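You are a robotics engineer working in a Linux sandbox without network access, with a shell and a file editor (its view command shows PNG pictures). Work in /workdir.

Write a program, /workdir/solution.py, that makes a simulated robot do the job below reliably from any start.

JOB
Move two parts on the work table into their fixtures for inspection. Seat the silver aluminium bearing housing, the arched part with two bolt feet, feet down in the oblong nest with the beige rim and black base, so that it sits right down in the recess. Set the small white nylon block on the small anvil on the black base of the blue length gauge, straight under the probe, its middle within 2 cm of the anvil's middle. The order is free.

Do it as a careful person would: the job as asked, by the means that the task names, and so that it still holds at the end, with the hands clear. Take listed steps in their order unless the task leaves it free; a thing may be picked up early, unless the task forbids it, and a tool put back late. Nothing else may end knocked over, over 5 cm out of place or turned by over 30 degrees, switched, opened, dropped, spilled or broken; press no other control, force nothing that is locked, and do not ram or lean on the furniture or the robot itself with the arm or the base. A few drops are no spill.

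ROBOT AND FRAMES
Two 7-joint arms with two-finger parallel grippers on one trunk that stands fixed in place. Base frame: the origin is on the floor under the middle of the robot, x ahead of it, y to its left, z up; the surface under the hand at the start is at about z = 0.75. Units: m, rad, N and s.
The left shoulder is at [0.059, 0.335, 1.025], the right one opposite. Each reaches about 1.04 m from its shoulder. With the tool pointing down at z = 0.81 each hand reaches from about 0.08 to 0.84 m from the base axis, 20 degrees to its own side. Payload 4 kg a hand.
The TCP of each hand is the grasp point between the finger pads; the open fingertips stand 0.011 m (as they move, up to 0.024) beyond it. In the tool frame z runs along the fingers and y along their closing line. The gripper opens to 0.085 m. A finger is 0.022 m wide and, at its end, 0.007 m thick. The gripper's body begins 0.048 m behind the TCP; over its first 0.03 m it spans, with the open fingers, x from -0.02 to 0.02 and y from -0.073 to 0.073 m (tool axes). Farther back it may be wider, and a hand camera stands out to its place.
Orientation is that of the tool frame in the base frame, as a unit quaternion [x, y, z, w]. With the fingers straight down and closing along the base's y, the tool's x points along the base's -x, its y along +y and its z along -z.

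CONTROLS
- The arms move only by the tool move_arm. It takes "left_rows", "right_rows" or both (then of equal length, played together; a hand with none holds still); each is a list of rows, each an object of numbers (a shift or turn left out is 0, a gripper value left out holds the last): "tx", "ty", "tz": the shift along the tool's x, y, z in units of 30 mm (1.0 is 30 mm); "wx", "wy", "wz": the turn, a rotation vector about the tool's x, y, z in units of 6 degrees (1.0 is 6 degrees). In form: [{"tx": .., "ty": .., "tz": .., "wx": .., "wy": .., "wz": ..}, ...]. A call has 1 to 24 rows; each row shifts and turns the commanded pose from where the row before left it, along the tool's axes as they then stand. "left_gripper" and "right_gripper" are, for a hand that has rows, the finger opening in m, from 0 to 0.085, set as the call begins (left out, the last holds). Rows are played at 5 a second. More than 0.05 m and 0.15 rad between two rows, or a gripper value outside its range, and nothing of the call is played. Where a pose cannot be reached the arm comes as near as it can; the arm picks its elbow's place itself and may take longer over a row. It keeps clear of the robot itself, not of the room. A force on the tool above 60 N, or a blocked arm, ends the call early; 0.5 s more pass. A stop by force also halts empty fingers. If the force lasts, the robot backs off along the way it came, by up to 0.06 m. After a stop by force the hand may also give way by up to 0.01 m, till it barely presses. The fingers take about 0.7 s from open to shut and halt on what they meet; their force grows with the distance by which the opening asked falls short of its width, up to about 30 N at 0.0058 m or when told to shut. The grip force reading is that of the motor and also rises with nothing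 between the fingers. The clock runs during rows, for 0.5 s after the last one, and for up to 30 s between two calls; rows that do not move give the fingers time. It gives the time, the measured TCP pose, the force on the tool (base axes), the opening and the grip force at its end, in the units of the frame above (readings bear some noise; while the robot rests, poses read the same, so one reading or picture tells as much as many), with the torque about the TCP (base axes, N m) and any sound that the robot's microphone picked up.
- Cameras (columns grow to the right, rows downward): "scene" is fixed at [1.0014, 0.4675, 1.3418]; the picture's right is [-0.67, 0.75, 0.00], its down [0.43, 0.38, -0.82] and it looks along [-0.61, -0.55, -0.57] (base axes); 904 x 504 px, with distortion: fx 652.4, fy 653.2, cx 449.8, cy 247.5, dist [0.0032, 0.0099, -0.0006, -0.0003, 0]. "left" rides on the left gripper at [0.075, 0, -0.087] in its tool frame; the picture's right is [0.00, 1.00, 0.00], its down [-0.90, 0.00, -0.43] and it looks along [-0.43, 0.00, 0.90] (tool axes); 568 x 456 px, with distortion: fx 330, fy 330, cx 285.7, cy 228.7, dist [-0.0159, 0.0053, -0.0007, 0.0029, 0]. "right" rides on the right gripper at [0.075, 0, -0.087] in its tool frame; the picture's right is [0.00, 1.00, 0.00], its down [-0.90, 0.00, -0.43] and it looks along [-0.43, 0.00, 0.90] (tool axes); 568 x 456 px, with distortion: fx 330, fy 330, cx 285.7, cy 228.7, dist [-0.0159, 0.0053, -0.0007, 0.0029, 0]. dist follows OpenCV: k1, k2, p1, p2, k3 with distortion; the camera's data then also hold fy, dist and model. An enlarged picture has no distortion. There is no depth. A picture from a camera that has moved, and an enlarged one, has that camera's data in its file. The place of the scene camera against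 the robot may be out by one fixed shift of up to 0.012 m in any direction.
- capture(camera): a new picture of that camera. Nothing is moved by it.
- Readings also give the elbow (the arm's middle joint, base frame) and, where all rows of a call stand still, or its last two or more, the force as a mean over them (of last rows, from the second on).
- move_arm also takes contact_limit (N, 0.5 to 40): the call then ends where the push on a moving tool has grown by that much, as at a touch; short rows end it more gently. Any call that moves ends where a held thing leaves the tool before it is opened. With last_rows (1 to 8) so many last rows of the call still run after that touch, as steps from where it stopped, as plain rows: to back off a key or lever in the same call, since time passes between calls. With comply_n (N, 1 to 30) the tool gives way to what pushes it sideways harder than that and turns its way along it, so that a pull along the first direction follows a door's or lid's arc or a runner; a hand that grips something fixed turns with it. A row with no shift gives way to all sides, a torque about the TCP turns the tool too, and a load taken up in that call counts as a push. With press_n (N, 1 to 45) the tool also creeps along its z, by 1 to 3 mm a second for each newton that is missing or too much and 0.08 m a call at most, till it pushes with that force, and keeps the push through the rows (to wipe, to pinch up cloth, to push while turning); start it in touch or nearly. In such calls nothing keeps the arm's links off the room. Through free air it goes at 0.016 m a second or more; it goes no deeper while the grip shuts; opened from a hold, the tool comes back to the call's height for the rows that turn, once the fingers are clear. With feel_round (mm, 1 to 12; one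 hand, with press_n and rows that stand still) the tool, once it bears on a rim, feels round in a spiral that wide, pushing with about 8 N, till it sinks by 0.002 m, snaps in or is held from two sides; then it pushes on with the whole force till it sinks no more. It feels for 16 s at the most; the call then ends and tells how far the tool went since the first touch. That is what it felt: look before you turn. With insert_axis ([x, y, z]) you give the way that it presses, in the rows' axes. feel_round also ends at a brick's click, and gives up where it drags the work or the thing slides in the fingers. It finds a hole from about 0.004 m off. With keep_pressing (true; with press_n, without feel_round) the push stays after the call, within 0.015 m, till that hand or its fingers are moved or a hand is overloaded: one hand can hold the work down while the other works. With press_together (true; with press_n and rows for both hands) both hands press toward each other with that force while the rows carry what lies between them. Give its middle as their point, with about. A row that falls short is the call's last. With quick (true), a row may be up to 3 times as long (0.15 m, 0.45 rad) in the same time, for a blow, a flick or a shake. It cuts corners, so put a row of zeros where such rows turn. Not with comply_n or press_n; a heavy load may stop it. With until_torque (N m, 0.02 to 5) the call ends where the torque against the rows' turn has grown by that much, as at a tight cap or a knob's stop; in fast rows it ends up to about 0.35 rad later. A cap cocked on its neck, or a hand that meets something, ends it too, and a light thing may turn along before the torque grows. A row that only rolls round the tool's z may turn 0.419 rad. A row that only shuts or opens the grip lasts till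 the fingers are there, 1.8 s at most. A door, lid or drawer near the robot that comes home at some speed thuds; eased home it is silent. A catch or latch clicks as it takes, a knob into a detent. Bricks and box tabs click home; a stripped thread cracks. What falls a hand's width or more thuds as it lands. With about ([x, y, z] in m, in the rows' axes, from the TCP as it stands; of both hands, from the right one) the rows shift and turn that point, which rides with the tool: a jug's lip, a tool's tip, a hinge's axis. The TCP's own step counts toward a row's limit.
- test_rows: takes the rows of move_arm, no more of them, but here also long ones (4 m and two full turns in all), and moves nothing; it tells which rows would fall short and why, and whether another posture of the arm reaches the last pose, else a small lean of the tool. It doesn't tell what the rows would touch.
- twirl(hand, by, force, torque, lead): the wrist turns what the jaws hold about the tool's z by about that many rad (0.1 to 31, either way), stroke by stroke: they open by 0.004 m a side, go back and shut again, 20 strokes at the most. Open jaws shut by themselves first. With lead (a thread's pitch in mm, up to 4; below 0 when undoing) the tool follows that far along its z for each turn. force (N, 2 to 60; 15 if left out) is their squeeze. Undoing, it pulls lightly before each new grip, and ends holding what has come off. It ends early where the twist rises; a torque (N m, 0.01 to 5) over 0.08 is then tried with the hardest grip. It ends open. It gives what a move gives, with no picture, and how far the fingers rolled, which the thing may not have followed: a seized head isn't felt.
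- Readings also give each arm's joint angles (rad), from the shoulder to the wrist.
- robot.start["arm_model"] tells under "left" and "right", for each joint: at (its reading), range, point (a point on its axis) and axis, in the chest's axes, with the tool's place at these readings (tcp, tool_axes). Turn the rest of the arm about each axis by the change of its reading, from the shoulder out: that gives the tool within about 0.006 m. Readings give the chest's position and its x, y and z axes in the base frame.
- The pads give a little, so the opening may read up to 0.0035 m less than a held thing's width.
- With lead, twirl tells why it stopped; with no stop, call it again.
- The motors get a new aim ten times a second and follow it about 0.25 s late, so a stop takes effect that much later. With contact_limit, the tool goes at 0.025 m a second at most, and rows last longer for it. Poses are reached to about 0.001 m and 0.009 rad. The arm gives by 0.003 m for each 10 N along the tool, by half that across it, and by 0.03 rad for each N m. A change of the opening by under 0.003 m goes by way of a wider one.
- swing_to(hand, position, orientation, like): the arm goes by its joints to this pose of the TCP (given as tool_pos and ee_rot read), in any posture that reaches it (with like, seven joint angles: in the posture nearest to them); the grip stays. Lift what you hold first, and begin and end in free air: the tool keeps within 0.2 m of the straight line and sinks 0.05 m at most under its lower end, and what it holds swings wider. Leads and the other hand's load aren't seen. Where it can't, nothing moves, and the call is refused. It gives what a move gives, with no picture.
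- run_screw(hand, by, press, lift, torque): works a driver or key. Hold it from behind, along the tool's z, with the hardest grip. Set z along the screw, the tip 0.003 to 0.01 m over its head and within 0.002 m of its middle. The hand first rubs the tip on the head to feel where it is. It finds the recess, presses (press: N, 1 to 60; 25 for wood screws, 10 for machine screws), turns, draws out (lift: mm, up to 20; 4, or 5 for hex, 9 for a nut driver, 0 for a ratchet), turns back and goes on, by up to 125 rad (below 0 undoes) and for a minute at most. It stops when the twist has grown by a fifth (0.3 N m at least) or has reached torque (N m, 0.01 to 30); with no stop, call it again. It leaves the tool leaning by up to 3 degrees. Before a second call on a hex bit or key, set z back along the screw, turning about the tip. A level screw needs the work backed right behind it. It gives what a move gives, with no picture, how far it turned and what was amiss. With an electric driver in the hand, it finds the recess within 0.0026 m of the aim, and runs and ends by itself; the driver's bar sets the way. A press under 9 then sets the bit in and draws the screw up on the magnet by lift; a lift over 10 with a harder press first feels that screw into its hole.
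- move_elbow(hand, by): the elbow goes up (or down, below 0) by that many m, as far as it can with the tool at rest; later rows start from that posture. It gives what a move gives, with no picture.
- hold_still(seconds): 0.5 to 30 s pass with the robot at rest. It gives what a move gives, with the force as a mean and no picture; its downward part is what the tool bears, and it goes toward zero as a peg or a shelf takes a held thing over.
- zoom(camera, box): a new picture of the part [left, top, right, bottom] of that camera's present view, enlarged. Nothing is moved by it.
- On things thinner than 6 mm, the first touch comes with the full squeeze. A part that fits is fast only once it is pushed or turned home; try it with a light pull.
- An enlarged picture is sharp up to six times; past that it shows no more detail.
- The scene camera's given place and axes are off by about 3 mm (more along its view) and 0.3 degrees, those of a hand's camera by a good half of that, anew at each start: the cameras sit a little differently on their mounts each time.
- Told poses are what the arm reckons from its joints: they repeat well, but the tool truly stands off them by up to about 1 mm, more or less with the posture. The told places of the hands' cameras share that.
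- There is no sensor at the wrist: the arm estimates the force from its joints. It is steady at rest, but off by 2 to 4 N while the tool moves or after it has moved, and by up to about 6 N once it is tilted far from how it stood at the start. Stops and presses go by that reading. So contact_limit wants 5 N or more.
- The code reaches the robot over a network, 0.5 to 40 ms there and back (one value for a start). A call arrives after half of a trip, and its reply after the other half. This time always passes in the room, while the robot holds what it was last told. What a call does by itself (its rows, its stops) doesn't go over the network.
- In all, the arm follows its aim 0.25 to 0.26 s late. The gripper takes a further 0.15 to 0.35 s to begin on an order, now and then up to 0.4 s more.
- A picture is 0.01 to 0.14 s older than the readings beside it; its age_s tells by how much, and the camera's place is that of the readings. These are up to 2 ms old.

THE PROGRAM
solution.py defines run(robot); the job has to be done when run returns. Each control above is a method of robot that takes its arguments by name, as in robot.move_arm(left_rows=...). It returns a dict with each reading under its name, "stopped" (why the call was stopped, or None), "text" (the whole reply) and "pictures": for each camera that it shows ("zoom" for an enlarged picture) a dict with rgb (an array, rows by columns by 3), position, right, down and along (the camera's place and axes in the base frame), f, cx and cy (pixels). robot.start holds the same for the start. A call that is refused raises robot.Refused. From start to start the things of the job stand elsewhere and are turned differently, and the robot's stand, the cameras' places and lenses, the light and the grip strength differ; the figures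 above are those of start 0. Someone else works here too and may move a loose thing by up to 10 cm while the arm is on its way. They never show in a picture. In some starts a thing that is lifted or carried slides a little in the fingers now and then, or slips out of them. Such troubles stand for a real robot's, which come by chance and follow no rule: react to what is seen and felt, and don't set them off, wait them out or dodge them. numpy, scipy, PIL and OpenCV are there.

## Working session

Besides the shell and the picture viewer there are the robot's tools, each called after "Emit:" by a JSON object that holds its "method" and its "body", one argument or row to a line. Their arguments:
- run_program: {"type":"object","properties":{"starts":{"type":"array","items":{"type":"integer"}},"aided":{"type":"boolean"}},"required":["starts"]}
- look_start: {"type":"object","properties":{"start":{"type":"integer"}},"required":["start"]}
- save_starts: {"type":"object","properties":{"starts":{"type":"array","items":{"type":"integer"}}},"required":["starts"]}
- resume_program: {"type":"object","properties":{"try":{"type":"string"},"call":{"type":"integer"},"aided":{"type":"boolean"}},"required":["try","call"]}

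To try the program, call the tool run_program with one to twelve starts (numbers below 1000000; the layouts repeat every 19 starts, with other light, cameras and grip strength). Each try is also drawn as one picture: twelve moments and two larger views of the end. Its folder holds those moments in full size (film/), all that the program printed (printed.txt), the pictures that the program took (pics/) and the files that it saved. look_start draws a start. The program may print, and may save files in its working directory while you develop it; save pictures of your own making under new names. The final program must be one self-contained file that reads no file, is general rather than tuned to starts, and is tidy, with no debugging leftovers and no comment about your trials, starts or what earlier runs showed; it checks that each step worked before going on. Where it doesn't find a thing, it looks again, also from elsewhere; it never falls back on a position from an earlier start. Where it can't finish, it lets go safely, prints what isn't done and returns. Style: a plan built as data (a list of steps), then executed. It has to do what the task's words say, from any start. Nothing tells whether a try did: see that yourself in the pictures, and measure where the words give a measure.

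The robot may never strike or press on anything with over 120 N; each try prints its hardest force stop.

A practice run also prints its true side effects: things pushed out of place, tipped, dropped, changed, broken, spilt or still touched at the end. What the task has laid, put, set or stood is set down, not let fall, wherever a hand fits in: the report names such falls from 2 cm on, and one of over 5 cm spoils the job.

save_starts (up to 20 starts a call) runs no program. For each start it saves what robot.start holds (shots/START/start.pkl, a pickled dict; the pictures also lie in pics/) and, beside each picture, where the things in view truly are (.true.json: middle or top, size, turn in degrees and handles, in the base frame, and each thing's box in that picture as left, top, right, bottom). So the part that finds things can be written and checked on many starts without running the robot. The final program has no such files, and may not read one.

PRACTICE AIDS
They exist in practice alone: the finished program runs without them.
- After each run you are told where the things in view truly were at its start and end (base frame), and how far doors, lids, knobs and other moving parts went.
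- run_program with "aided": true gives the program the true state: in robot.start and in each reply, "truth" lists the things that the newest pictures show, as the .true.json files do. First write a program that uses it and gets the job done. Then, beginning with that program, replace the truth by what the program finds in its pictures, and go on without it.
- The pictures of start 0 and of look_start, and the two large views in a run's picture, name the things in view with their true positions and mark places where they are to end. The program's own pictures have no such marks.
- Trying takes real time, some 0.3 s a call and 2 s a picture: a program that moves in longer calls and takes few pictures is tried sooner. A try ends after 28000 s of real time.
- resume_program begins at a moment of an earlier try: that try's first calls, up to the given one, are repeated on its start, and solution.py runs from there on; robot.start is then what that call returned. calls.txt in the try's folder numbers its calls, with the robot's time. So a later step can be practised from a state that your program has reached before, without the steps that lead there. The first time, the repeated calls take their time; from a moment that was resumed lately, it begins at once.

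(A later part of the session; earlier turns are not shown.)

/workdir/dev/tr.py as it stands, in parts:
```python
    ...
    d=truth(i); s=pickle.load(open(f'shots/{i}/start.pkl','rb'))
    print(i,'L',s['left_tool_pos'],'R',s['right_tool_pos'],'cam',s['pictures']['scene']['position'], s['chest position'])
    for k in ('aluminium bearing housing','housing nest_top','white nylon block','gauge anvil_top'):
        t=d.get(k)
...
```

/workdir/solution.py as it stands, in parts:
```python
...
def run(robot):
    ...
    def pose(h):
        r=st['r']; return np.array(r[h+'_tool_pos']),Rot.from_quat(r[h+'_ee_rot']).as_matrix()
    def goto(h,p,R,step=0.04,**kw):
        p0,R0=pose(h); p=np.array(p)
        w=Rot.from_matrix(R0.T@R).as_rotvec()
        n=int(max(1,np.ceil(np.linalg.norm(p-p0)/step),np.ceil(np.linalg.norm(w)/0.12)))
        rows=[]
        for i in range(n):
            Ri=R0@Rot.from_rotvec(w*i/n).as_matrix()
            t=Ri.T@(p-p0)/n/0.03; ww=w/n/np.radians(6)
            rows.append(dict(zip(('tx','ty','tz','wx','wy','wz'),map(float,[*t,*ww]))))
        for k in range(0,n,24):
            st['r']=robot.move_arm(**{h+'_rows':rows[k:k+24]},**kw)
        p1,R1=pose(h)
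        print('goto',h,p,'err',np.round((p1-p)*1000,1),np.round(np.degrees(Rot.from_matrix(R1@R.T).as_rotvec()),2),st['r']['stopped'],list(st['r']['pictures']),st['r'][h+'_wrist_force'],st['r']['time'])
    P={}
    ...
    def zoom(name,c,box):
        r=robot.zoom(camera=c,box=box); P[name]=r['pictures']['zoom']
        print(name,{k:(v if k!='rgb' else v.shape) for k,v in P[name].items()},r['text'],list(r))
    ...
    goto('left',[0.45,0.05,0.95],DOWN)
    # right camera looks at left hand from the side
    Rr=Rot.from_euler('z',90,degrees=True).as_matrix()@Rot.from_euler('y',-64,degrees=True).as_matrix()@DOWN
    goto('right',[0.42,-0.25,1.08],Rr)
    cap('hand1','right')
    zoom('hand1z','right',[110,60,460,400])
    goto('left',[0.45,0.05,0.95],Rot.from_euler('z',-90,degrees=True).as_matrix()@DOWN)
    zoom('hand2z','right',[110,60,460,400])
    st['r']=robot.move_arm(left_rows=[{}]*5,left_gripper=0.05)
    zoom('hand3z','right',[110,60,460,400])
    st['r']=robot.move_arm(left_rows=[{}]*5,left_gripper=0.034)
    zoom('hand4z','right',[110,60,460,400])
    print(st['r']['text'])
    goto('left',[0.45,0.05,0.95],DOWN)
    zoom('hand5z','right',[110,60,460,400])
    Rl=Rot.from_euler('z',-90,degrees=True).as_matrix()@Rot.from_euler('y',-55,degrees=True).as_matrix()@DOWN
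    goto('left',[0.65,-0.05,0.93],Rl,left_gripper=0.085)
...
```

View /workdir/dev/a.png

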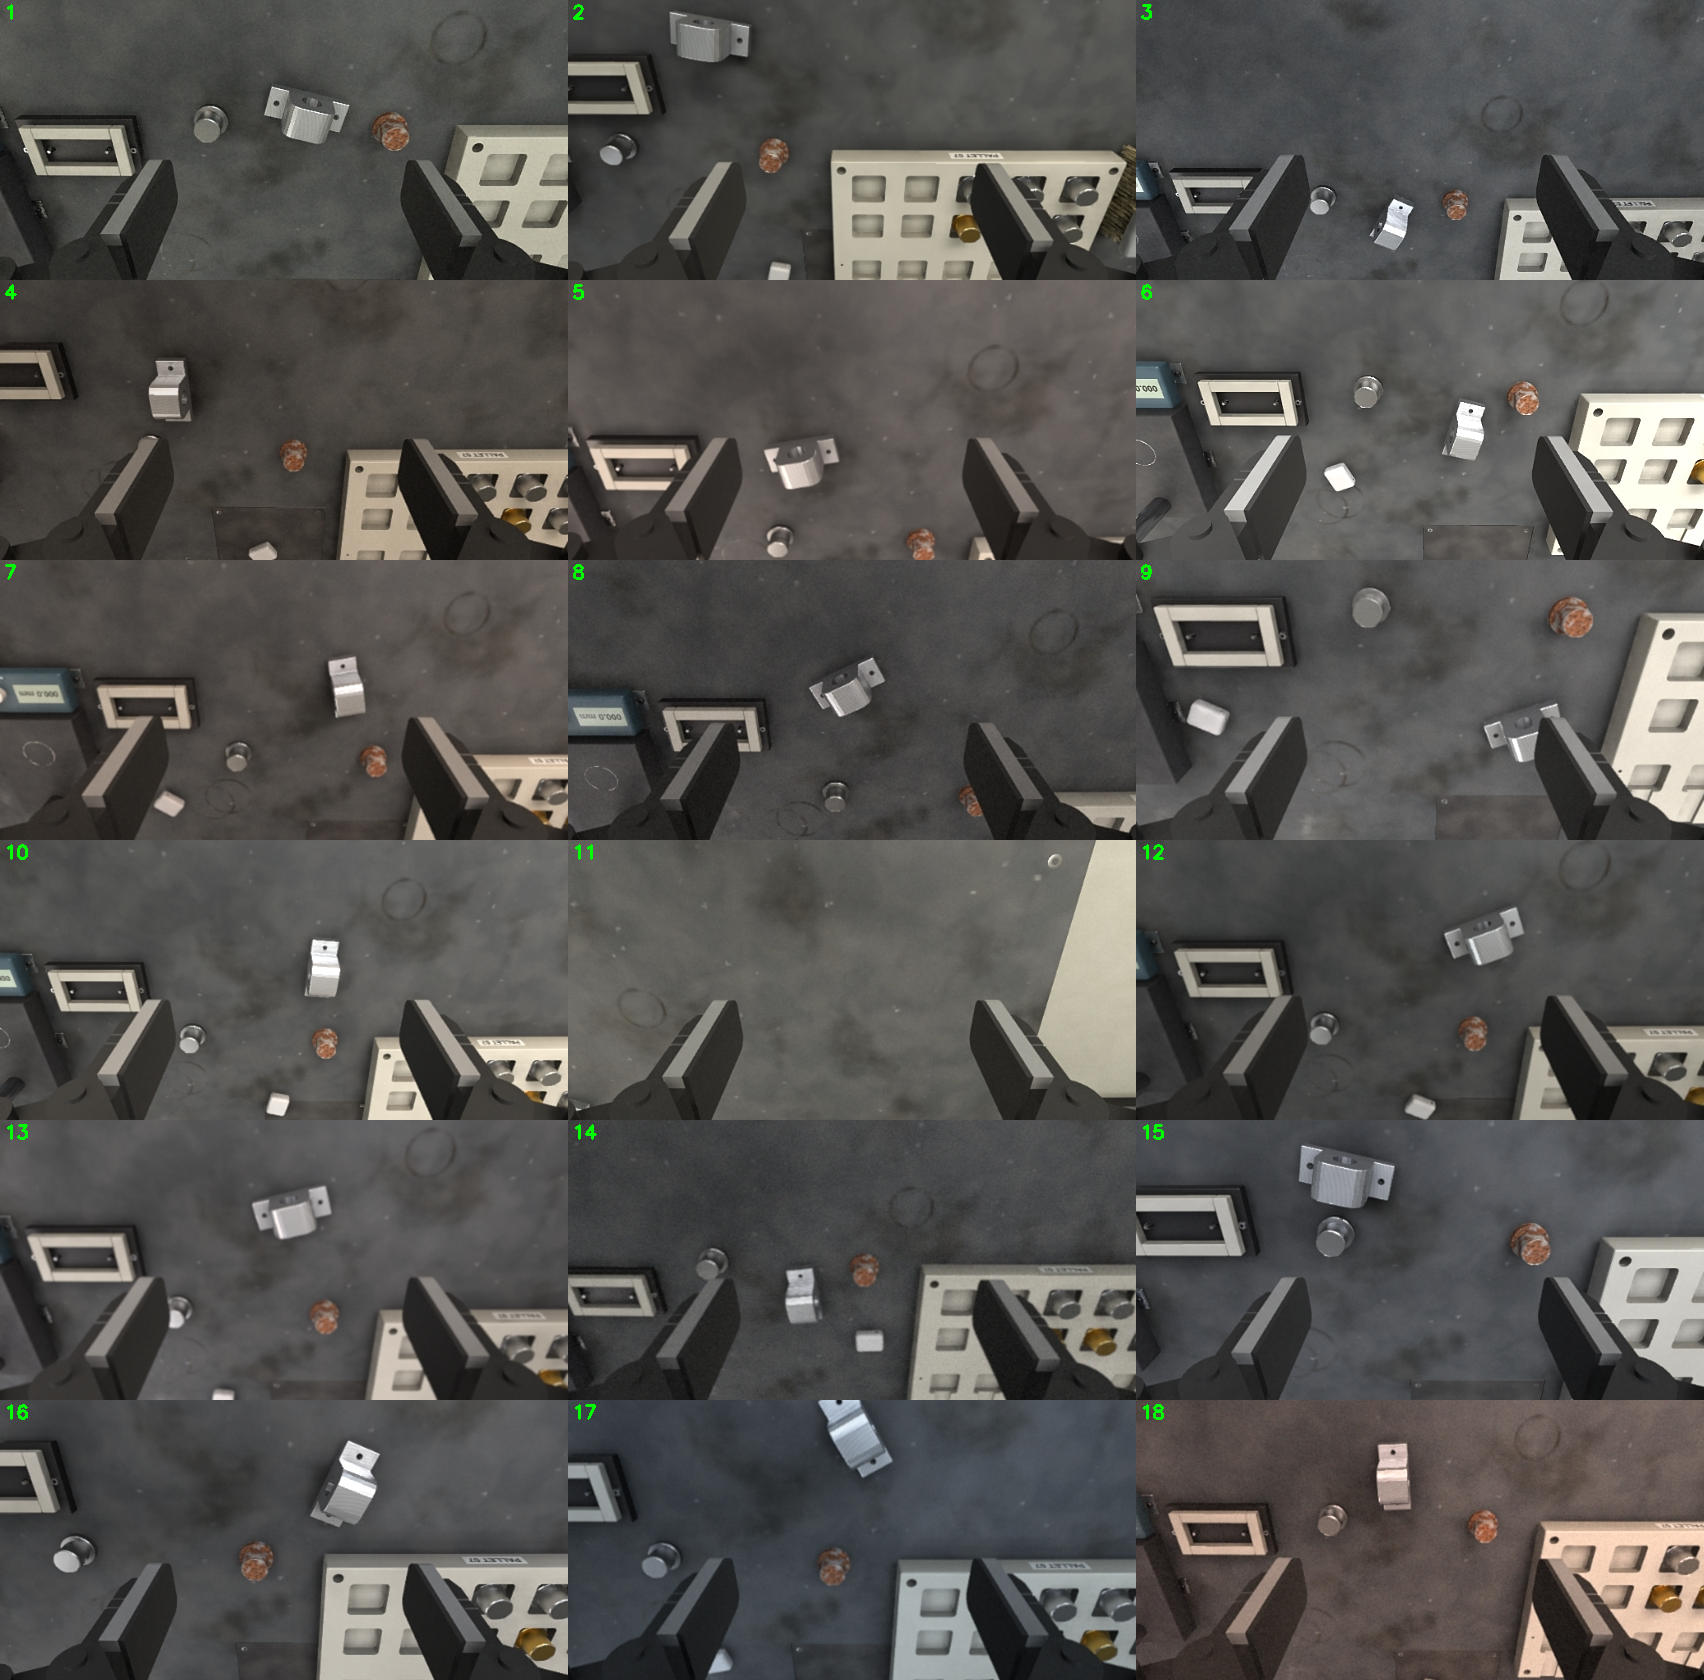

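```bash
cd /workdir/dev; cat > core0.py <<'E'
import numpy as np, pickle, cv2
from itertools import product
from scipy.spatial.transform import Rotation
TABLE=0.75; DEG=np.pi/180; UP=np.array([0,0,1.])
np.set_printoptions(precision=4,suppress=True,linewidth=200)
def wrap(a,period=2*np.pi): return (a+period/2)%period-period/2
def spin(yaw): return Rotation.from_euler('z',yaw).as_matrix()
def heading(a): return np.array([np.cos(a),np.sin(a),0.])
def tool_axes(pose):
    a,t=pose[3:5]; h=heading(a)
    x=h*np.cos(t)+UP*np.sin(t); z=h*np.sin(t)-UP*np.cos(t)
    return np.column_stack([x,[h[1],-h[0],0],z])
def shifted(pose,d): return np.r_[pose[:3]+d,pose[3:]]
def tip(w): return np.sqrt(0.057**2-(w/2-0.005)**2)-0.0325
def skin(lo,hi,step=0.01):
    axes=[np.linspace(a,b,int(np.ceil(abs(b-a)/step))+1) for a,b in zip(lo,hi)]
    g=np.stack(np.meshgrid(*axes,indexing='ij'),-1).reshape(-1,3)
    return g[(np.isclose(g,lo)|np.isclose(g,hi)).any(1)]
def tube(r,z0,z1):
    return np.array([(r*np.cos(a),r*np.sin(a),z) for a in np.arange(16)*np.pi/8 for z in np.arange(z0,z1+1e-6,0.02)])
def hand_points(w):
    t=tip(w); parts=[skin((-.02,-.075,-.1),(.02,.075,-.048)),skin((-.054,-.018,-.12),(-.03,.018,-.084)),
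      skin((-.013,-.022,-.012),(.013,.022,.012))@Rotation.from_euler('y',-25.5*DEG).as_matrix().T+(.081,0,-.099),skin((.04,-.046,-.168),(.076,.046,-.14)),tube(.038,-.24,-.1),tube(.052,-.36,-.26)]
    for s in (1,-1):
        parts+=[skin((-.011,s*w/2,t-.038),(.011,s*(w/2+.013),t)),skin((-.019,s*w/2,-.048),(.019,s*(w/2+.034),t-.04))]
    return np.vstack(parts)
def gap(points,boxes):
    best=1.
    for c,half,yaw in boxes:
        q=np.abs((points-c)@spin(yaw))-half
        best=min(best,(np.linalg.norm(np.maximum(q,0),axis=1)+np.minimum(q.max(1),0)).min())
    return best
def placed(spec,xy,yaw):
    return [(np.r_[xy[:2],TABLE]+spin(yaw)@(np.add(lo,hi)/2),np.subtract(hi,lo)/2,yaw) for lo,hi in spec]
GAUGE=[((-.05,-.07,0),(.13,.07,.035)),((-.115,-.06,0),(-.05,.06,.031)),((.085,-.015,0),(.13,.015,.335)),((-.017,-.02,.175),(.017,.02,.34)),((-.004,-.004,.143),(.004,.004,.175)),((0,-.025,.235),(.125,.025,.32)),((-.12,-.45,0),(.05,-.105,.09))]
NEST=[((-.07,-.04,0),(.07,.04,.014)),((-.061,-.034,0),(.061,.034,.022))]
HOUSING=[((-.045,-.018,0),(.045,.018,.012)),((-.025,-.018,0),(.025,.018,.05))]
BLOCK=[((-.017,-.021,0),(.017,.021,.016))]
class Arm:
    def __init__(s,robot,side):
        s.robot=robot;s.side=side;s.r=robot.start
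        m=robot.start['arm_model'][side]
        s.shoulder=np.add(robot.start['chest position'],m['point'][1])
        s.az=np.pi*np.sign(m['at'][6]*m['axis'][6][2])
    def read(s,k): return np.array(s.r[f'{s.side}_{k}'])
    @property
    def R(s): return Rotation.from_quat(s.read('ee_rot')).as_matrix()
    @property
    def pose(s):
        R=s.R; a=np.arctan2(R[0,1],-R[1,1])
        return np.r_[s.read('tool_pos'),s.az+wrap(a-s.az),np.arctan2(R[2,0],-R[2,2])]
    def stretch(s,pose): return np.linalg.norm(pose[:3]-0.3095*tool_axes(pose)[:,2]-s.shoulder)
    def radial(s,p): return np.arctan2(p[1]-s.shoulder[1],p[0]-s.shoulder[0])
    def go(s,*goals,step=0.035,turn=0.13,tag='',**kw):
        last=s.pose; p,R=last[:3],s.R; rows=[]
        for g in goals:
            g=np.array(g,float); d=g-last
            n=int(np.ceil(max(np.linalg.norm(d[:3])/step,np.linalg.norm(d[3:])/turn,1e-6)))
            for i in range(1,n+1):
                q=last+d*i/n; Q=tool_axes(q)
                rows.append(dict(zip(('tx','ty','tz','wx','wy','wz'),map(float,np.r_[R.T@(q[:3]-p)/.03,Rotation.from_matrix(R.T@Q).as_rotvec()/(6*DEG)]))))
                p,R=q[:3],Q
            last=g
        rows.append({})
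        if 'grip' in kw: kw[s.side+'_gripper']=kw.pop('grip')
        for k in range(0,len(rows),24):
            s.r=s.robot.move_arm(**{s.side+'_rows':rows[k:k+24]},**kw)
            if s.r['stopped']: break
        s.az=last[3]
        e=s.pose-last
        s.say(f'{tag} -> {np.round(last[:3],3)} {np.round(last[3:]/DEG)} err {np.round(e[:3]*1000,1)} {np.round(e[3:]/DEG,1)}')
        return not s.r['stopped']
    def say(s,t):
        extra={k:v for k,v in s.r.items() if not k.startswith(('left','right','chest')) and k not in('text','time','truth','pictures') and v is not None}
        print(s.r['time'],s.side[0],t,'q',np.round(s.read('joint angles'),1),'el',s.read('elbow')[2],'F',s.read('wrist_force'),'w',s.read('opening'),extra or '')
    def grip(s,w):
        s.r=s.robot.move_arm(**{s.side+'_rows':[{}]*3,s.side+'_gripper':w}); s.say(f'grip {w} f={s.read("grip_force")}')
def run(robot):
    L,Rr=Arm(robot,'left'),Arm(robot,'right'); P=[]; T={}
    def note(r):
        for t in r.get('truth',[]): T[t['name']+('_top' if 'top' in t else '')]=t
    note(robot.start)
    def look(tag,box=None,cam='left'):
        r=robot.zoom(camera=cam,box=box) if box else robot.capture(camera=cam); note(r)
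        P.append(dict(tag=tag,pic=r['pictures']['zoom' if box else cam],truth=dict(T),pos=L.pose[:3],R=L.R,w=float(L.read('opening'))))
    def tp(n):
        note(L.r); t=T[n]; return np.array(t.get('centre',t.get('top'))),t['yaw']*DEG
    def show(n): note(L.r); print('   TRUE',n,T[n]['centre'],T[n]['yaw'],T[n]['tilt'],'rel',np.round((np.array(T[n]['centre'])-L.pose[:3])@spin(L.pose[3])*1000,1))
    B,H='white nylon block','aluminium bearing housing'
    def boxes(skip):
        b=placed(GAUGE,tp('gauge anvil_top')[0],0)+placed(NEST,*tp('housing nest_top'))
        b+=placed([((.1,.36,0),(.39,.73,.025))],tp('housing nest_top')[0],0)
        for n in ('rusty spigot','steel spigot'):
            if n in T: b+=placed([((-.02,-.02,0),(.02,.02,.03))],*tp(n))
        if skip!=H: b+=placed(HOUSING,*tp(H))
        if skip!=B: b+=placed(BLOCK,*tp(B))
        return b
    def clear(pose,w,b): return gap(hand_points(w)@tool_axes(pose).T+pose[:3],b)
    try:
        Rr.go(shifted(Rr.pose,(-.05,0,.03)),[.33,-.45,1.08,Rr.pose[3]-.5,0],tag='park')
        L.go(np.r_[L.pose[:2],1.13,L.pose[3:]],[.48,.1,1.15,-10*DEG,25*DEG],tag='s1'); look('s1')
        L.go([.72,.15,1.15,-10*DEG,30*DEG],tag='s2'); look('s2')
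        L.go([.5,-.12,1.15,-30*DEG,30*DEG],tag='s3'); look('s3')
        L.go([.55,.1,1.1,-20*DEG,30*DEG],tag='back')
        A=tp('gauge anvil_top')[0]
        for rep in range(4):
            c,yaw=tp(B); b=boxes(B); opts=[]
            for tilt,k,skew,sh in product((60,45,30,15),range(4),(0,8,-8,16,-16),(0,-.006,.006)):
                a=wrap(yaw+k*np.pi/2+skew*DEG); t=tilt*DEG
                g=np.r_[np.r_[c[:2],c[2]-.008]+heading(a)*(sh-.0115*np.sin(t))+UP*(.0235*np.cos(t)+.011*np.sin(t)+.003),a,t]
                off=abs(wrap(a-L.radial(c)))
                if L.stretch(g)>.722 or off>80*DEG: continue
                opts.append((abs(skew)/8+abs(sh)*150+(tilt<60)*6+off+tilt/100,tuple(g),.042 if k%2==0 else .034))
            for cost,g,wd in sorted(opts):
                g=np.array(g)
                if clear(g,wd+.022,b)>.005 and clear(shifted(g,UP*.06),wd+.022,b)>.005: break
            else: print('no grasp'); break
            print('grasp',cost,g,wd,L.stretch(g))
            L.go(shifted(g,UP*.1),tag='hover'); look('b1'); show(B)
            L.go(shifted(g,UP*.04),tag='hover2',grip=wd+.022); look('b2'); show(B)
            if np.linalg.norm(tp(B)[0]-c)>.003: L.go(shifted(g,UP*.1)); continue
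            L.go(g,tag='down',contact_limit=10); L.grip(0.); look('b3'); show(B)
            lift=shifted(g,UP*(.045-(c[2]-.758)))
            if not L.go(lift,step=.015,tag='lift'): L.grip(.085); look('lost'); continue
            show(B)
            off=(tp(B)[0]-L.pose[:3])@spin(g[3])
            if g[4]<58*DEG:
                S=np.array([A[0]+.07,A[1]+.24,.758]); a=L.radial(S); pl=np.r_[S-spin(a)@off,a,g[4]]
                L.go(shifted(pl,UP*.045),step=.025,tag='stage'); L.go(shifted(pl,-UP*.001),contact_limit=6,tag='set'); L.grip(wd+.02); show(B); L.go(shifted(pl,UP*.1),tag='up'); look('b_st'); continue
            a=L.radial(A)+5*DEG; pl=np.r_[A+UP*.008-spin(a)@off,a,g[4]]
            print('place clear',[round(clear(np.r_[A+UP*(.008+dz)-spin(a)@off,a,g[4]],wd,b[1:]),4) for dz in (0,.01,.02)],L.stretch(pl))
            pre=shifted(pl,UP*.012+np.array([0,.11,0]))
            if not L.go(pre,step=.025,tag='pre'): L.grip(.085); L.go(shifted(L.pose,UP*.08)); look('lost'); continue
            look('b4'); show(B)
            L.go(shifted(pl,UP*.012),contact_limit=10,tag='in'); look('b5'); show(B)
            L.go(shifted(pl,-UP*.001),contact_limit=6,step=.003,tag='set'); show(B); L.grip(wd+.02); show(B)
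            L.go(shifted(pl,UP*.02-heading(a)*.04),step=.015,tag='out'); L.go(shifted(pl,UP*.05-heading(a)*.09),grip=.085,tag='out'); look('b6'); show(B)
            L.go(shifted(pl,UP*.15-heading(a)*.2),tag='out')
            break
        N,ny=tp('housing nest_top')
        for rep in range(4):
            c,yaw=tp(H); b=boxes(H); opts=[]
            for tilt,k,depth in product((20,30,40),range(2),(.02,.033)):
                a=L.radial(c)+wrap(yaw+k*np.pi-L.radial(c)); t=tilt*DEG
                off=np.array([.006*np.sin(t),0,-(depth+.0235*np.cos(t)+.011*np.sin(t))])
                g=np.r_[np.r_[c[:2],TABLE]-spin(a)@off,a,t]; pl=np.r_[N-spin(ny)@off,ny,t]
                if max(L.stretch(g),L.stretch(shifted(pl,UP*.05)))>.722 or clear(g,.058,b)<.004: continue
                opts.append((tilt/10+abs(a-L.radial(c))+depth*100,tuple(g),tuple(pl)))
            cost,g,pl=min(opts); g=np.array(g); pl=np.array(pl); print('grasp',g,L.stretch(g),L.stretch(pl))
            L.go(shifted(g,UP*.11),tag='hover'); look('h1'); show(H)
            L.go(shifted(g,UP*.05),tag='hover2',grip=.058); look('h2',[143,150,428,379]); show(H)
            if np.linalg.norm(tp(H)[0]-c)>.003: L.go(shifted(g,UP*.1)); continue
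            L.go(g,tag='down',contact_limit=10); L.grip(0.); look('h3',[143,150,428,379]); show(H)
            if not L.go(shifted(g,UP*.04),step=.015,tag='lift'): L.grip(.085); L.go(shifted(L.pose,UP*.08)); look('lost'); continue
            look('h4',[143,150,428,379]); show(H)
            if not L.go(shifted(pl,UP*.028),step=.025,tag='carry'): L.grip(.085); L.go(shifted(L.pose,UP*.08)); look('lost'); continue
            look('h5',[143,150,428,379]); show(H)
            L.go(shifted(pl,UP*.015),step=.004,tag='low'); show(H)
            for i in range(2):
                e=N-tp(H)[0]; e[2]=0; L.go(np.r_[L.pose[:3]+e,pl[3:]],tag='fix'); show(H)
            look('h6',[143,150,428,379])
            L.go(shifted(L.pose,-UP*.017),step=.002,contact_limit=8,tag='insert'); show(H); look('h7',[143,150,428,379])
            L.grip(.058); show(H); L.go(shifted(pl,UP*.06+np.array([0,.02,0])),tag='up'); L.grip(.085); look('h8',[143,120,428,349]); show(H)
            break
    finally:
        pickle.dump(P,open('P.pkl','wb'))
        print('.'*10+'\n'*2100)
E
cp core0.py ../solution.py
```

```text
(no output)
```

Emit:
{"method": "run_program", "body": {
  "starts": [0,3,16],
  "aided": true
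}}

```text
start 0: the program ran to its end; ended at 141 s after 110 calls; force stops 0; side effects: none; picture: runs/003_start0/film.png
truly, at the start (base frame, m): aluminium bearing housing middle [0.618, 0.243, 0.775], turned 93.0 degrees; housing nest top [0.58, -0.12, 0.762], turned -90.0 degrees; housing nest middle [0.58, -0.12, 0.761], turned -90.0 degrees; white nylon block middle [0.643, -0.165, 0.758], turned -94.0 degrees; gauge anvil top [0.65, -0.285, 0.785], turned -90.0 degrees; gauge probe middle [0.65, -0.285, 0.975], slid to 0.0 (shut 0.0, open 0.11); white measure button middle [0.556, -0.32, 0.776], slid to -0.0 (shut 0.0, open 0.004); green wheel button middle [0.565, -0.445, 0.814], slid to -0.0 (shut 0.0, open 0.004); red stop button middle [0.565, -0.5, 0.814], slid to -0.0 (shut 0.0, open 0.004); rusty spigot middle [0.532, 0.25, 0.765], turned -90.0 degrees; steel spigot middle [0.522, 0.04, 0.765], turned -90.0 degrees; blue cycle button middle [0.565, -0.555, 0.814], slid to -0.0 (shut 0.0, open 0.004); yellow reset button middle [0.624, -0.555, 0.814], slid to -0.0 (shut 0.0, open 0.004); hatch switch middle [0.565, -0.625, 0.822], turned to 0.0 degrees (shut 0.0, open 90.0)
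truly, at the end (base frame, m): aluminium bearing housing middle [0.58, -0.12, 0.787], turned 90.0 degrees; housing nest top [0.58, -0.12, 0.762], turned -90.0 degrees; housing nest middle [0.58, -0.12, 0.761], turned -90.0 degrees; white nylon block middle [0.651, -0.284, 0.793], turned -41.0 degrees; gauge anvil top [0.65, -0.285, 0.785], turned -90.0 degrees; gauge probe middle [0.65, -0.285, 0.975], slid to 0.0 (shut 0.0, open 0.11); steel spigot middle [0.522, 0.04, 0.765], turned -90.0 degrees; white measure button middle [0.556, -0.32, 0.776], slid to -0.0 (shut 0.0, open 0.004); green wheel button middle [0.565, -0.445, 0.814], slid to -0.0 (shut 0.0, open 0.004); red stop button middle [0.565, -0.5, 0.814], slid to -0.0 (shut 0.0, open 0.004); blue cycle button middle [0.565, -0.555, 0.814], slid to -0.0 (shut 0.0, open 0.004); hatch switch middle [0.565, -0.625, 0.822], turned to 0.0 degrees (shut 0.0, open 90.0); rusty spigot middle [0.532, 0.25, 0.765], turned -90.0 degrees; yellow reset button middle [0.624, -0.555, 0.814], slid to -0.0 (shut 0.0, open 0.004); chuck switch middle [0.565, -0.705, 0.822], turned to 0.0 degrees (shut 0.0, open 90.0)
truly, parts that move: gauge probe slides from 0 (shut) to 110 (open) mm: 0 at the start, 0 to 0 on the way, 0 at the end; white measure button slides from 0 (shut) to 4 (open) mm: -0 at the start, -0 to -0 on the way, -0 at the end; green wheel button slides from 0 (shut) to 4 (open) mm: -0 at the start, -0 to -0 on the way, -0 at the end; red stop button slides from 0 (shut) to 4 (open) mm: -0 at the start, -0 to -0 on the way, -0 at the end; blue cycle button slides from 0 (shut) to 4 (open) mm: -0 at the start, -0 to -0 on the way, -0 at the end; yellow reset button slides from 0 (shut) to 4 (open) mm: -0 at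 the start, -0 to -0 on the way, -0 at the end; hatch switch turns from 0 (shut) to 90 (open) degrees: 0 at the start, 0 to 0 on the way, 0 at the end; main switch turns from 0 (shut) to 90 (open) degrees: 90 at the start, 90 to 90 on the way, 90 at the end
e is now the measured one', 'stopped in row 7 (left hand)': 'the held thing left the tool; the commanded pose is now the measured one'}
139.5 l grip 0.085 f=0.0 q [ 0.2  1.1 -0.9  1.1  0.6  1.   0.6] el 1.215 F [-0.3  1.4  0.2] w 0.0852 
140.8 l  -> [ 0.58  -0.118  0.93 ] [-90.  20.] err [-0.5  0.3 -0.3] [0. 0.] q [ 0.2  1.  -1.   1.   0.6  1.2  0.6] el 1.2471 F [1.6 2.7 1.8] w 0.0852 
..........

start 3: the program ran to its end; ended at 70 s after 48 calls; force stops 0; side effects: none; picture: runs/003_start3/film.png
truly, at the start (base frame, m): aluminium bearing housing middle [0.739, 0.146, 0.775], turned 151.0 degrees; housing nest top [0.68, -0.12, 0.762], turned -90.0 degrees; housing nest middle [0.68, -0.12, 0.761], turned -90.0 degrees; white nylon block middle [0.984, 0.165, 0.758], turned -94.0 degrees; gauge anvil top [0.75, -0.285, 0.785], turned -90.0 degrees; gauge probe middle [0.75, -0.285, 0.975], slid to 0.0 (shut 0.0, open 0.11); white measure button middle [0.656, -0.32, 0.776], slid to -0.0 (shut 0.0, open 0.004); rusty spigot middle [0.702, 0.25, 0.765], turned -90.0 degrees; steel spigot middle [0.692, 0.04, 0.765], turned -90.0 degrees
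truly, at the end (base frame, m): aluminium bearing housing middle [0.68, -0.12, 0.787], turned 90.0 degrees; housing nest top [0.68, -0.12, 0.762], turned -90.0 degrees; housing nest middle [0.68, -0.12, 0.761], turned -90.0 degrees; white nylon block middle [0.751, -0.285, 0.793], turned -127.0 degrees; gauge anvil top [0.75, -0.285, 0.785], turned -90.0 degrees; steel spigot middle [0.692, 0.04, 0.765], turned -90.0 degrees; gauge probe middle [0.75, -0.285, 0.975], slid to 0.0 (shut 0.0, open 0.11); white measure button middle [0.656, -0.32, 0.776], slid to -0.0 (shut 0.0, open 0.004); green wheel button middle [0.665, -0.445, 0.814], slid to -0.0 (shut 0.0, open 0.004); second table drawer middle [0.47, 0.073, 0.63], slid to 0.0 (shut 0.0, open 0.34); rusty spigot middle [0.702, 0.25, 0.765], turned -90.0 degrees; red stop button middle [0.665, -0.5, 0.814], slid to -0.0 (shut 0.0, open 0.004); blue cycle button middle [0.665, -0.555, 0.814], slid to -0.0 (shut 0.0, open 0.004)
truly, parts that move: gauge probe slides from 0 (shut) to 110 (open) mm: 0 at the start, 0 to 0 on the way, 0 at the end; white measure button slides from 0 (shut) to 4 (open) mm: -0 at the start, -0 to -0 on the way, -0 at the end; green wheel button slides from 0 (shut) to 4 (open) mm: -0 at the start, -0 to -0 on the way, -0 at the end; red stop button slides from 0 (shut) to 4 (open) mm: -0 at the start, -0 to -0 on the way, -0 at the end; blue cycle button slides from 0 (shut) to 4 (open) mm: -0 at the start, -0 to -0 on the way, -0 at the end; yellow reset button slides from 0 (shut) to 4 (open) mm: -0 at the start, -0 to -0 on the way, -0 at the end; second table drawer slides from 0 (shut) to 340 (open) mm: 0 at the start, 0 to 0 on the way, 0 at the end; third table drawer slides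 from 0 (shut) to 340 (open) mm: 0 at the start, 0 to 0 on the way, 0 at the end
.12, 0.787] 90.0 0 rel [  2.3   0.  -21.4]
68.6 l up -> [ 0.68  -0.098  0.868] [-90.  20.] err [ 0.8 -0.7 -3.3] [-0.1  0. ] q [ 0.4  1.2 -0.6  0.5  0.3  1.3  1. ] el 1.168 F [ 1.4  1.  -1.7] w 0.0585 
70.3 l grip 0.085 f=0.0 q [ 0.4  1.2 -0.6  0.5  0.3  1.3  1. ] el 1.1701 F [ 0.3  0.4 -1.2] w 0.0853 
   TRUE aluminium bearing housing [0.68, -0.12, 0.787] 90.0 0 rel [ 21.4  -0.9 -77.5]
..........

start 16: the program ran to its end; ended at 68 s after 48 calls; force stops 0; side effects: none; picture: runs/003_start16/film.png
truly, at the start (base frame, m): aluminium bearing housing middle [0.587, 0.145, 0.775], turned 157.0 degrees; housing nest top [0.58, -0.22, 0.762], turned -90.0 degrees; housing nest middle [0.58, -0.22, 0.761], turned -90.0 degrees; white nylon block middle [0.955, 0.005, 0.758], turned 99.0 degrees; gauge anvil top [0.65, -0.385, 0.785], turned -90.0 degrees; gauge probe middle [0.65, -0.385, 0.975], slid to 0.0 (shut 0.0, open 0.11); rusty spigot middle [0.68, 0.05, 0.765], turned -90.0 degrees; white measure button middle [0.556, -0.42, 0.776], slid to -0.0 (shut 0.0, open 0.004); green wheel button middle [0.565, -0.545, 0.814], slid to -0.0 (shut 0.0, open 0.004); steel spigot middle [0.67, -0.16, 0.765], turned -90.0 degrees; steel spigot middle [0.722, 0.325, 0.783], turned -90.0 degrees; red stop button middle [0.565, -0.6, 0.814], slid to -0.0 (shut 0.0, open 0.004); brass spigot middle [0.79, 0.325, 0.783], turned -90.0 degrees; steel spigot middle [0.722, 0.397, 0.783], turned -90.0 degrees; blue cycle button middle [0.565, -0.655, 0.814], slid to -0.0 (shut 0.0, open 0.004); parts pallet middle [0.822, 0.325, 0.765], turned -90.0 degrees
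truly, at the end (base frame, m): aluminium bearing housing middle [0.58, -0.22, 0.787], turned 90.0 degrees; housing nest top [0.58, -0.22, 0.762], turned -90.0 degrees; housing nest middle [0.58, -0.22, 0.761], turned -90.0 degrees; white nylon block middle [0.649, -0.385, 0.793], turned 44.0 degrees; gauge anvil top [0.65, -0.385, 0.785], turned -90.0 degrees; steel spigot middle [0.67, -0.16, 0.765], turned -90.0 degrees; gauge probe middle [0.65, -0.385, 0.975], slid to 0.0 (shut 0.0, open 0.11); white measure button middle [0.556, -0.42, 0.776], slid to -0.0 (shut 0.0, open 0.004); rusty spigot middle [0.68, 0.05, 0.765], turned -90.0 degrees; green wheel button middle [0.565, -0.545, 0.814], slid to -0.0 (shut 0.0, open 0.004); red stop button middle [0.565, -0.6, 0.814], slid to -0.0 (shut 0.0, open 0.004); blue cycle button middle [0.565, -0.655, 0.814], slid to -0.0 (shut 0.0, open 0.004); hatch switch middle [0.565, -0.725, 0.822], turned to 0.0 degrees (shut 0.0, open 90.0); yellow reset button middle [0.624, -0.655, 0.814], slid to -0.0 (shut 0.0, open 0.004)
truly, parts that move: gauge probe slides from 0 (shut) to 110 (open) mm: 0 at the start, 0 to 0 on the way, 0 at the end; white measure button slides from 0 (shut) to 4 (open) mm: -0 at the start, -0 to -0 on the way, -0 at the end; green wheel button slides from 0 (shut) to 4 (open) mm: -0 at the start, -0 to -0 on the way, -0 at the end; red stop button slides from 0 (shut) to 4 (open) mm: -0 at the start, -0 to -0 on the way, -0 at the end; blue cycle button slides from 0 (shut) to 4 (open) mm: -0 at the start, -0 to -0 on the way, -0 at the end; hatch switch turns from 0 (shut) to 90 (open) degrees: 0 at the start, 0 to 0 on the way, 0 at the end; yellow reset button slides from 0 (shut) to 4 (open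) mm: -0 at the start, -0 to -0 on the way, -0 at the end; right chuck jaw slides from 0 (shut) to 12 (open) mm: 0 at the start, 0 to 0 on the way, 0 at the end
22, 0.787] 90.0 0 rel [  0.2   0.4 -29.6]
66.0 l up -> [ 0.58  -0.198  0.868] [-90.  20.] err [-0.4 -0.3 -0. ] [-0.1 -0.1] q [ 0.4  1.2 -0.9  0.7  0.6  1.2  0.6] el 1.1891 F [-1.6 -1.  -1.5] w 0.0584 
67.7 l grip 0.085 f=0.0 q [ 0.4  1.2 -0.9  0.7  0.6  1.2  0.6] el 1.1891 F [-1.1 -0.3 -0.9] w 0.0852 
   TRUE aluminium bearing housing [0.58, -0.22, 0.787] 90.0 0 rel [ 21.5   0.3 -80.5]
..........
```

```bash
cd /workdir; ls runs; grep -v '^$' runs/003_start0/printed.txt | sed 's/aluminium bearing //; s/white nylon //; s/  */ /g' | sed -E 's/ q \[[^]]*\] el [0-9.]+//' | cut -c1-260 | sed -n 1,112p
```

```text
002_start0
003_start0
003_start16
003_start3
2.4 r park -> [ 0.33 -0.45 1.08] [151. 0.] err [ 0.2 -0.1 -0.2] [-0.1 0. ] F [-0.7 -0.2 -0.4] w 0.0852 
8.8 l s1 -> [0.48 0.1 1.15] [-10. 25.] err [-0.2 -0.4 0.8] [-0.2 0.2] F [-2. -1.4 0.1] w 0.0852 
11.2 l s2 -> [0.72 0.15 1.15] [-10. 30.] err [ 0.3 1.5 -1.5] [ 0.5 -0.3] F [ 0.3 -0.5 2.3] w 0.0852 
13.9 l s3 -> [ 0.5 -0.12 1.15] [-30. 30.] err [-2. 1. -0.3] [-0.2 0.3] F [-0.1 -0.4 0.6] w 0.0852 
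16.1 l back -> [0.55 0.1 1.1 ] [-20. 30.] err [-0.1 0.2 0. ] [-0.3 -0.1] F [-0.5 -2.5 0.5] w 0.0852 
grasp 6.7888131020478975 [ 0.64 -0.1648 0.7785 -0.0698 0.2618] 0.034 0.7059272755130357
19.2 l hover -> [ 0.64 -0.165 0.879] [-4. 15.] err [ 0.7 0.7 -1. ] [ 0.2 -0.1] F [-0.9 -1.1 0.5] w 0.0852 
 TRUE block [0.643, -0.165, 0.758] -94.0 0 rel [ 2.4 -0.7 -119.5]
20.4 l hover2 -> [ 0.64 -0.165 0.819] [-4. 15.] err [ 0.2 -0.5 0.2] [ 0.2 -0.1] F [-0.4 -1.4 0.1] w 0.0564 
 TRUE block [0.643, -0.165, 0.758] -94.0 0 rel [ 2.8 0.5 -60.7]
22.7 l down -> [ 0.64 -0.165 0.779] [-4. 15.] err [-0.3 -0.6 0.1] [-0.3 -0.1] F [-1.9 -1.5 1.8] w 0.0564 
24.7 l grip 0.0 f=29.8 F [-1.6 -2.2 2.3] w 0.034 
 TRUE block [0.643, -0.166, 0.758] -94.0 0 rel [ 3.4 -0.3 -20.6]
26.1 l lift -> [ 0.64 -0.165 0.824] [-4. 15.] err [ 0.1 0.2 -0.3] [ 0.1 -0.1] F [ 0.5 -0.9 0.4] w 0.034 
 TRUE block [0.644, -0.165, 0.803] -94.0 1 rel [ 3.9 -0.1 -20.2]
28.0 l stage -> [ 0.717 -0.043 0.823] [-30. 15.] err [ -6.5 -10.9 1.9] [3.5 0.3] F [-0.6 2.1 0.7] w 0.0 {'stopped': 'stopped in row 7 (left hand): the held thing left the tool; the commanded pose is now the measured one', 'stopped in row 7 (left hand)': 'the h
30.7 l set -> [ 0.717 -0.043 0.777] [-30. 15.] err [-2.8 -2.5 -0.9] [-0.1 0.1] F [0.3 0.9 2.3] w 0.0 
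32.8 l grip 0.054000000000000006 f=0.1 F [-1. -0.3 2.4] w 0.054 
 TRUE block [0.656, -0.147, 0.758] -100.0 0 rel [ 1.6 -116.9 -18.7]
34.9 l up -> [ 0.717 -0.043 0.878] [-30. 15.] err [ 1.1 0.2 -0.5] [-0. -0.1] F [-0.3 -1.2 2.3] w 0.054 
grasp 6.655255190057119 [ 0.6531 -0.1465 0.7785 -0.1745 0.2618] 0.034 0.6978408867950324
37.3 l hover -> [ 0.653 -0.146 0.879] [-10. 15.] err [ 0.7 -0.7 1. ] [ 0.3 -0. ] F [-0.6 -0.6 1.5] w 0.054 
 TRUE block [0.656, -0.147, 0.758] -100.0 0 rel [ 2.1 0.6 -121.5]
39.1 l hover2 -> [ 0.653 -0.146 0.819] [-10. 15.] err [-0.7 0.5 -0.9] [0.1 0.1] F [0.1 1.8 1.5] w 0.056 
 TRUE block [0.656, -0.147, 0.758] -100.0 0 rel [ 3.7 -0.4 -59.6]
41.5 l down -> [ 0.653 -0.146 0.779] [-10. 15.] err [-0.5 0.1 0.3] [0.1 0.1] F [1.2 0.9 3.4] w 0.056 
43.0 l grip 0.0 f=30.1 F [-0.1 -0.6 2.2] w 0.034 
 TRUE block [0.656, -0.147, 0.759] -100.0 0 rel [ 2.9 -0.1 -20.2]
44.3 l lift -> [ 0.653 -0.146 0.824] [-10. 15.] err [ 0.5 -0.9 -0.3] [-0.1 -0.2] F [-1.3 -1.7 0.4] w 0.0204 
 TRUE block [0.656, -0.147, 0.758] -100.0 0 rel [ 2.3 0.8 -65.2]
45.4 l stage -> [ 0.718 -0.045 0.868] [-30. 15.] err [-49. -79.4 -35.7] [16.4 0.3] F [-0.3 0.7 2.1] w 0.0 {'stopped': 'stopped in row 3 (left hand): the held thing left the tool; the commanded pose is now the measured one', 'stopped in row 3 (left hand)': 'the
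49.8 l set -> [ 0.718 -0.045 0.822] [-30. 15.] err [-2. -1.9 -0.7] [ 0.2 -0. ] F [-0.5 -1.5 1.6] w 0.0 
51.8 l grip 0.054000000000000006 f=0.1 F [-1.7 -0.3 1.5] w 0.054 
 TRUE block [0.656, -0.147, 0.758] -100.0 0 rel [ -1.3 -116.8 -63.7]
53.1 l up -> [ 0.718 -0.045 0.923] [-30. 15.] err [-0. -0.6 0. ] [-0.3 -0.1] F [-1.2 -0.3 2.8] w 0.054 
grasp 6.655255190057119 [ 0.6531 -0.1465 0.7785 -0.1745 0.2618] 0.034 0.6978408867950324
54.7 l hover -> [ 0.653 -0.146 0.879] [-10. 15.] err [ 0.7 -0.2 -0.6] [ 0.3 -0. ] F [-0.6 0.5 2. ] w 0.054 
 TRUE block [0.656, -0.147, 0.758] -100.0 0 rel [ 2.2 0.1 -119.9]
56.4 l hover2 -> [ 0.653 -0.146 0.819] [-10. 15.] err [0.3 0.3 0.3] [-0.2 0.4] F [-0.1 1. -0.4] w 0.056 
 TRUE block [0.713, -0.145, 0.758] -100.0 0 rel [ 58.4 11.7 -60.8]
57.5 l -> [ 0.653 -0.146 0.879] [-10. 15.] err [-0.2 -0.2 -0.7] [ 0.2 -0.2] F [-0.7 1.3 1.4] w 0.056 
grasp 2.5720131438635367 [ 0.7133 -0.135 0.7743 -1.6057 1.0472] 0.042 0.7003170902904237
61.0 l hover -> [ 0.713 -0.135 0.874] [-92. 60.] err [-0.4 -0.5 0. ] [-0.1 -0.1] F [-1.6 -0.2 0.6] w 0.056 
 TRUE block [0.713, -0.145, 0.758] -100.0 0 rel [ 9.5 0.4 -116.3]
62.1 l hover2 -> [ 0.713 -0.135 0.814] [-92. 60.] err [0.6 0.4 0. ] [-0.1 -0.1] F [0.2 0.9 2.4] w 0.064 
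 TRUE block [0.713, -0.145, 0.758] -100.0 0 rel [ 10.4 -0.5 -56.3]
64.5 l down -> [ 0.713 -0.135 0.774] [-92. 60.] err [-0.2 -0.4 0.1] [-0.1 -0.1] F [ 0.3 -1.6 2.6] w 0.064 
66.2 l grip 0.0 f=29.9 F [3. 0.3 1.9] w 0.042 
 TRUE block [0.713, -0.144, 0.758] -91.0 0 rel [ 9.1 -0.1 -17.3]
67.5 l lift -> [ 0.713 -0.135 0.819] [-92. 60.] err [ 0.2 -0.1 -0.3] [-0.1 -0. ] F [ 0.3 -0.8 -0.5] w 0.042 
 TRUE block [0.713, -0.144, 0.802] -91.0 0 rel [ 8.9 -0.2 -17. ]
place clear [np.float64(0.0107), np.float64(0.0107), np.float64(0.0107)] 0.5843810147337678
70.1 l pre -> [ 0.643 -0.169 0.822] [-41. 60.] err [-0.6 -0. -0.3] [0.2 0.1] F [-0.4 1.8 2. ] w 0.042 
 TRUE block [0.649, -0.175, 0.804] -40.0 0 rel [ 8.6 -0.4 -17.7]
75.3 l in -> [ 0.643 -0.279 0.822] [-41. 60.] err [-0.5 -0.6 -0.2] [0.1 0. ] F [ 2. -0.2 0.5] w 0.042 
 TRUE block [0.65, -0.285, 0.804] -41.0 0 rel [ 8.9 0.6 -17.8]
77.2 l set -> [ 0.643 -0.279 0.809] [-41. 60.] err [1.6 0.9 1.6] [-0.4 -0.2] F [-1.1 -3.1 1.9] w 0.042 
 TRUE block [0.651, -0.284, 0.793] -41.0 0 rel [ 8.4 -0.4 -17.6]
78.8 l grip 0.062 f=0.1 F [0.8 0.2 0.4] w 0.062 
 TRUE block [0.651, -0.284, 0.793] -41.0 0 rel [ 8.5 -0.4 -15.7]
80.3 l out -> [ 0.613 -0.253 0.83 ] [-41. 60.] err [-0.3 0.1 0.8] [ 0. -0.1] F [-1. -0.5 -0.6] w 0.062 
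81.4 l out -> [ 0.576 -0.219 0.86 ] [-41. 60.] err [ 0.1 -0.7 -0.3] [ 0. -0.1] F [-1.8 -2.1 0.6] w 0.0848 
 TRUE block [0.651, -0.284, 0.793] -41.0 0 rel [ 98.5 1.6 -66.7]
83.2 l out -> [ 0.493 -0.147 0.96 ] [-41. 60.] err [-0.8 -0.3 0.4] [ 0. -0.1] F [ 0.4 -1.9 -0.6] w 0.0848 
grasp [ 0.6179 0.245 0.7958 -1.5184 0.3491] 0.5568148629204712 0.6304300219100095
86.4 l hover -> [0.618 0.245 0.906] [-87. 20.] err [ 0.6 0.3 -0.1] [0.1 0.4] F [-0.5 0.2 1.6] w 0.0848 
 TRUE housing [0.618, 0.243, 0.775] 93.0 0 rel [ 2.3 -0.6 -130.7]
87.6 l hover2 -> [0.618 0.245 0.846] [-87. 20.] err [-0.4 0.7 -0.1] [ 0. -0.3] F [-0.4 -0.2 0.5] w 0.058 
 TRUE housing [0.618, 0.243, 0.775] 93.0 0 rel [ 2.7 0.4 -70.7]
90.3 l down -> [0.618 0.245 0.796] [-87. 20.] err [-0.1 -0.1 0.3] [ 0. -0.4] F [0. 1.5 2.4] w 0.058 
91.9 l grip 0.0 f=29.9 F [1.5 0.8 1.2] w 0.036 
 TRUE housing [0.618, 0.243, 0.775] 93.0 0 rel [ 1.6 0.2 -21.2]
93.2 l lift -> [0.618 0.245 0.836] [-87. 20.] err [0.2 0.5 0.2] [-0. 0.] F [ 0.2 -0.9 -3.5] w 0.036 
 TRUE housing [0.618, 0.244, 0.815] 93.0 0 rel [ 1.5 -0.2 -21. ]
97.0 l carry -> [ 0.58 -0.118 0.836] [-90. 20.] err [-0.1 9.3 0.3] [-0.1 0.3] F [-1.2 -1. 1.7] w 0.0 {'stopped': 'stopped in row 16 (left hand): the held thing left the tool; the commanded pose is now the measured one', 'stopped in row 16 (left hand)': 'the he
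98.9 l grip 0.085 f=0.1 F [1.3 0.2 1.1] w 0.0852 
100.2 l -> [ 0.581 -0.108 0.916] [-90. 20.] err [0.1 0.5 0.9] [-0. 0.2] F [-0.2 2.9 2.1] w 0.0852 
grasp [ 0.5923 0.016 0.7958 -1.7279 0.3491] 0.5934019078968644 0.6304300219100095
102.0 l hover -> [0.592 0.016 0.906] [-99. 20.] err [-0.2 0.4 0.2] [ 0. -0.2] F [-0.5 1.9 2.7] w 0.0852 
 TRUE housing [0.592, 0.014, 0.775] 81.0 0 rel [ 2.4 0.3 -131. ]
103.2 l hover2 -> [0.592 0.016 0.846] [-99. 20.] err [ 0.4 -0.6 -0.1] [ 0. -0.2] F [-0.8 0.6 3.4] w 0.0584 
 TRUE housing [0.592, 0.014, 0.775] 81.0 0 rel [ 1.5 -0.5 -70.7]
106.0 l down -> [0.592 0.016 0.796] [-99. 20.] err [-0.1 0.3 0.1] [-0.1 0.3] F [-0.2 0.9 4.1] w 0.0584 
107.7 l grip 0.0 f=29.6 F [0.2 0.7 2.9] w 0.036 
 TRUE housing [0.592, 0.014, 0.775] 81.0 0 rel [ 2.3 0.2 -21. ]
109.0 l lift -> [0.592 0.016 0.836] [-99. 20.] err [ 0.9 -0.6 -0.5] [-0.1 -0.2] F [0.3 0.5 0.8] w 0.0 
 TRUE housing [0.592, 0.011, 0.775] 81.0 0 rel [ 4.5 -0.5 -60.3]
109.8 l carry -> [ 0.58 -0.118 0.836] [-90. 20.] err [ 12.8 132.6 0.2] [-9.2 -0.1] F [-1.1 1.3 1.9] w 0.0 {'stopped': 'stopped in row 2 (left hand): the held thing left the tool; the commanded pose is now the measured one', 'stopped in row 2 (left hand)': 'the
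111.9 l grip 0.085 f=0.0 F [-1.2 1.3 1.7] w 0.0848 
113.2 l -> [0.593 0.015 0.915] [-99. 20.] err [0.4 0.4 0.4] [0.1 0. ] F [0.1 0.3 1.1] w 0.0848 
grasp [ 0.5923 0.013 0.7958 -1.7279 0.3491] 0.594494534269199 0.6304300219100095
114.2 l hover -> [0.592 0.013 0.906] [-99. 20.] err [-0.3 0.1 -0.7] [ 0. -0.2] F [ 0.3 -0.2 3.4] w 0.0848 
 TRUE housing [0.592, 0.011, 0.775] 81.0 0 rel [ 2.1 0.3 -130.1]
115.4 l hover2 -> [0.592 0.013 0.846] [-99. 20.] err [-0.2 -0.6 0.3] [-0. 0.] F [-2.1 0. 0.3] w 0.058 
 TRUE housing [0.592, 0.011, 0.775] 81.0 0 rel [ 1.4 0.1 -71.1]
118.2 l down -> [0.592 0.013 0.796] [-99. 20.] err [0.5 0.2 0.2] [-0.1 0.4] F [-0.3 0.9 3.8] w 0.058 
119.7 l grip 0.0 f=29.8 F [-0.3 0.5 1.5] w 0.036 
 TRUE housing [0.592, 0.011, 0.775] 81.0 0 rel [ 2.3 -0.5 -21.1]
121.2 l lift -> [0.592 0.013 0.836] [-99. 20.] err [-0.2 -0.5 0.2] [-0. -0.3] F [-0.3 0. 0.9] w 0.0028 
 TRUE housing [0.576, 0.02, 0.775] 76.0 0 rel [ -4.9 -17.1 -61. ]
122.1 l carry -> [ 0.58 -0.118 0.836] [-90. 20.] err [ 10.9 123.6 0.1] [-8.9 -0.2] F [-0.5 -1. 1.4] w 0.0 {'stopped': 'stopped in row 2 (left hand): the held thing left the tool; the commanded pose is now the measured one', 'stopped in row 2 (left hand)': 'the
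124.2 l grip 0.085 f=0.1 F [-0.4 2.8 -0.5] w 0.0852 
125.5 l -> [0.592 0.008 0.916] [-99. 20.] err [0.1 0. 0.4] [0.1 0.1] F [0.3 0.3 1.4] w 0.0852 
grasp [ 0.5765 0.022 0.8088 -1.8151 0.3491] 0.5871512803782415 0.632085349456235
126.5 l hover -> [0.576 0.022 0.919] [-104. 20.] err [-0.7 0.2 -0.2] [-0.2 0.1] F [-1.4 -0.3 1.3] w 0.0852 
 TRUE housing [0.576, 0.02, 0.775] 76.0 0 rel [ 2.1 0.7 -143.6]
127.7 l hover2 -> [0.576 0.022 0.859] [-104. 20.] err [ 0.3 0.2 -0.3] [ 0.2 -0.4] F [0.1 0.4 3. ] w 0.058 
 TRUE housing [0.576, 0.02, 0.775] 76.0 0 rel [ 2.3 -0.3 -83.5]
130.4 l down -> [0.576 0.022 0.809] [-104. 20.] err [ 0.1 -0.8 0.5] [0.1 0.1] F [1.1 0.7 3.8] w 0.058 
132.2 l grip 0.0 f=29.5 F [ 0.8 -0.5 2.7] w 0.036 
 TRUE housing [0.576, 0.02, 0.775] 76.0 0 rel [ 1.2 -0.3 -34.3]
133.7 l lift -> [0.576 0.022 0.849] [-104. 20.] err [ 0. 0.9 -0.4] [-0.3 0. ] F [-0.6 -0.2 -1. ] w 0.036 
```

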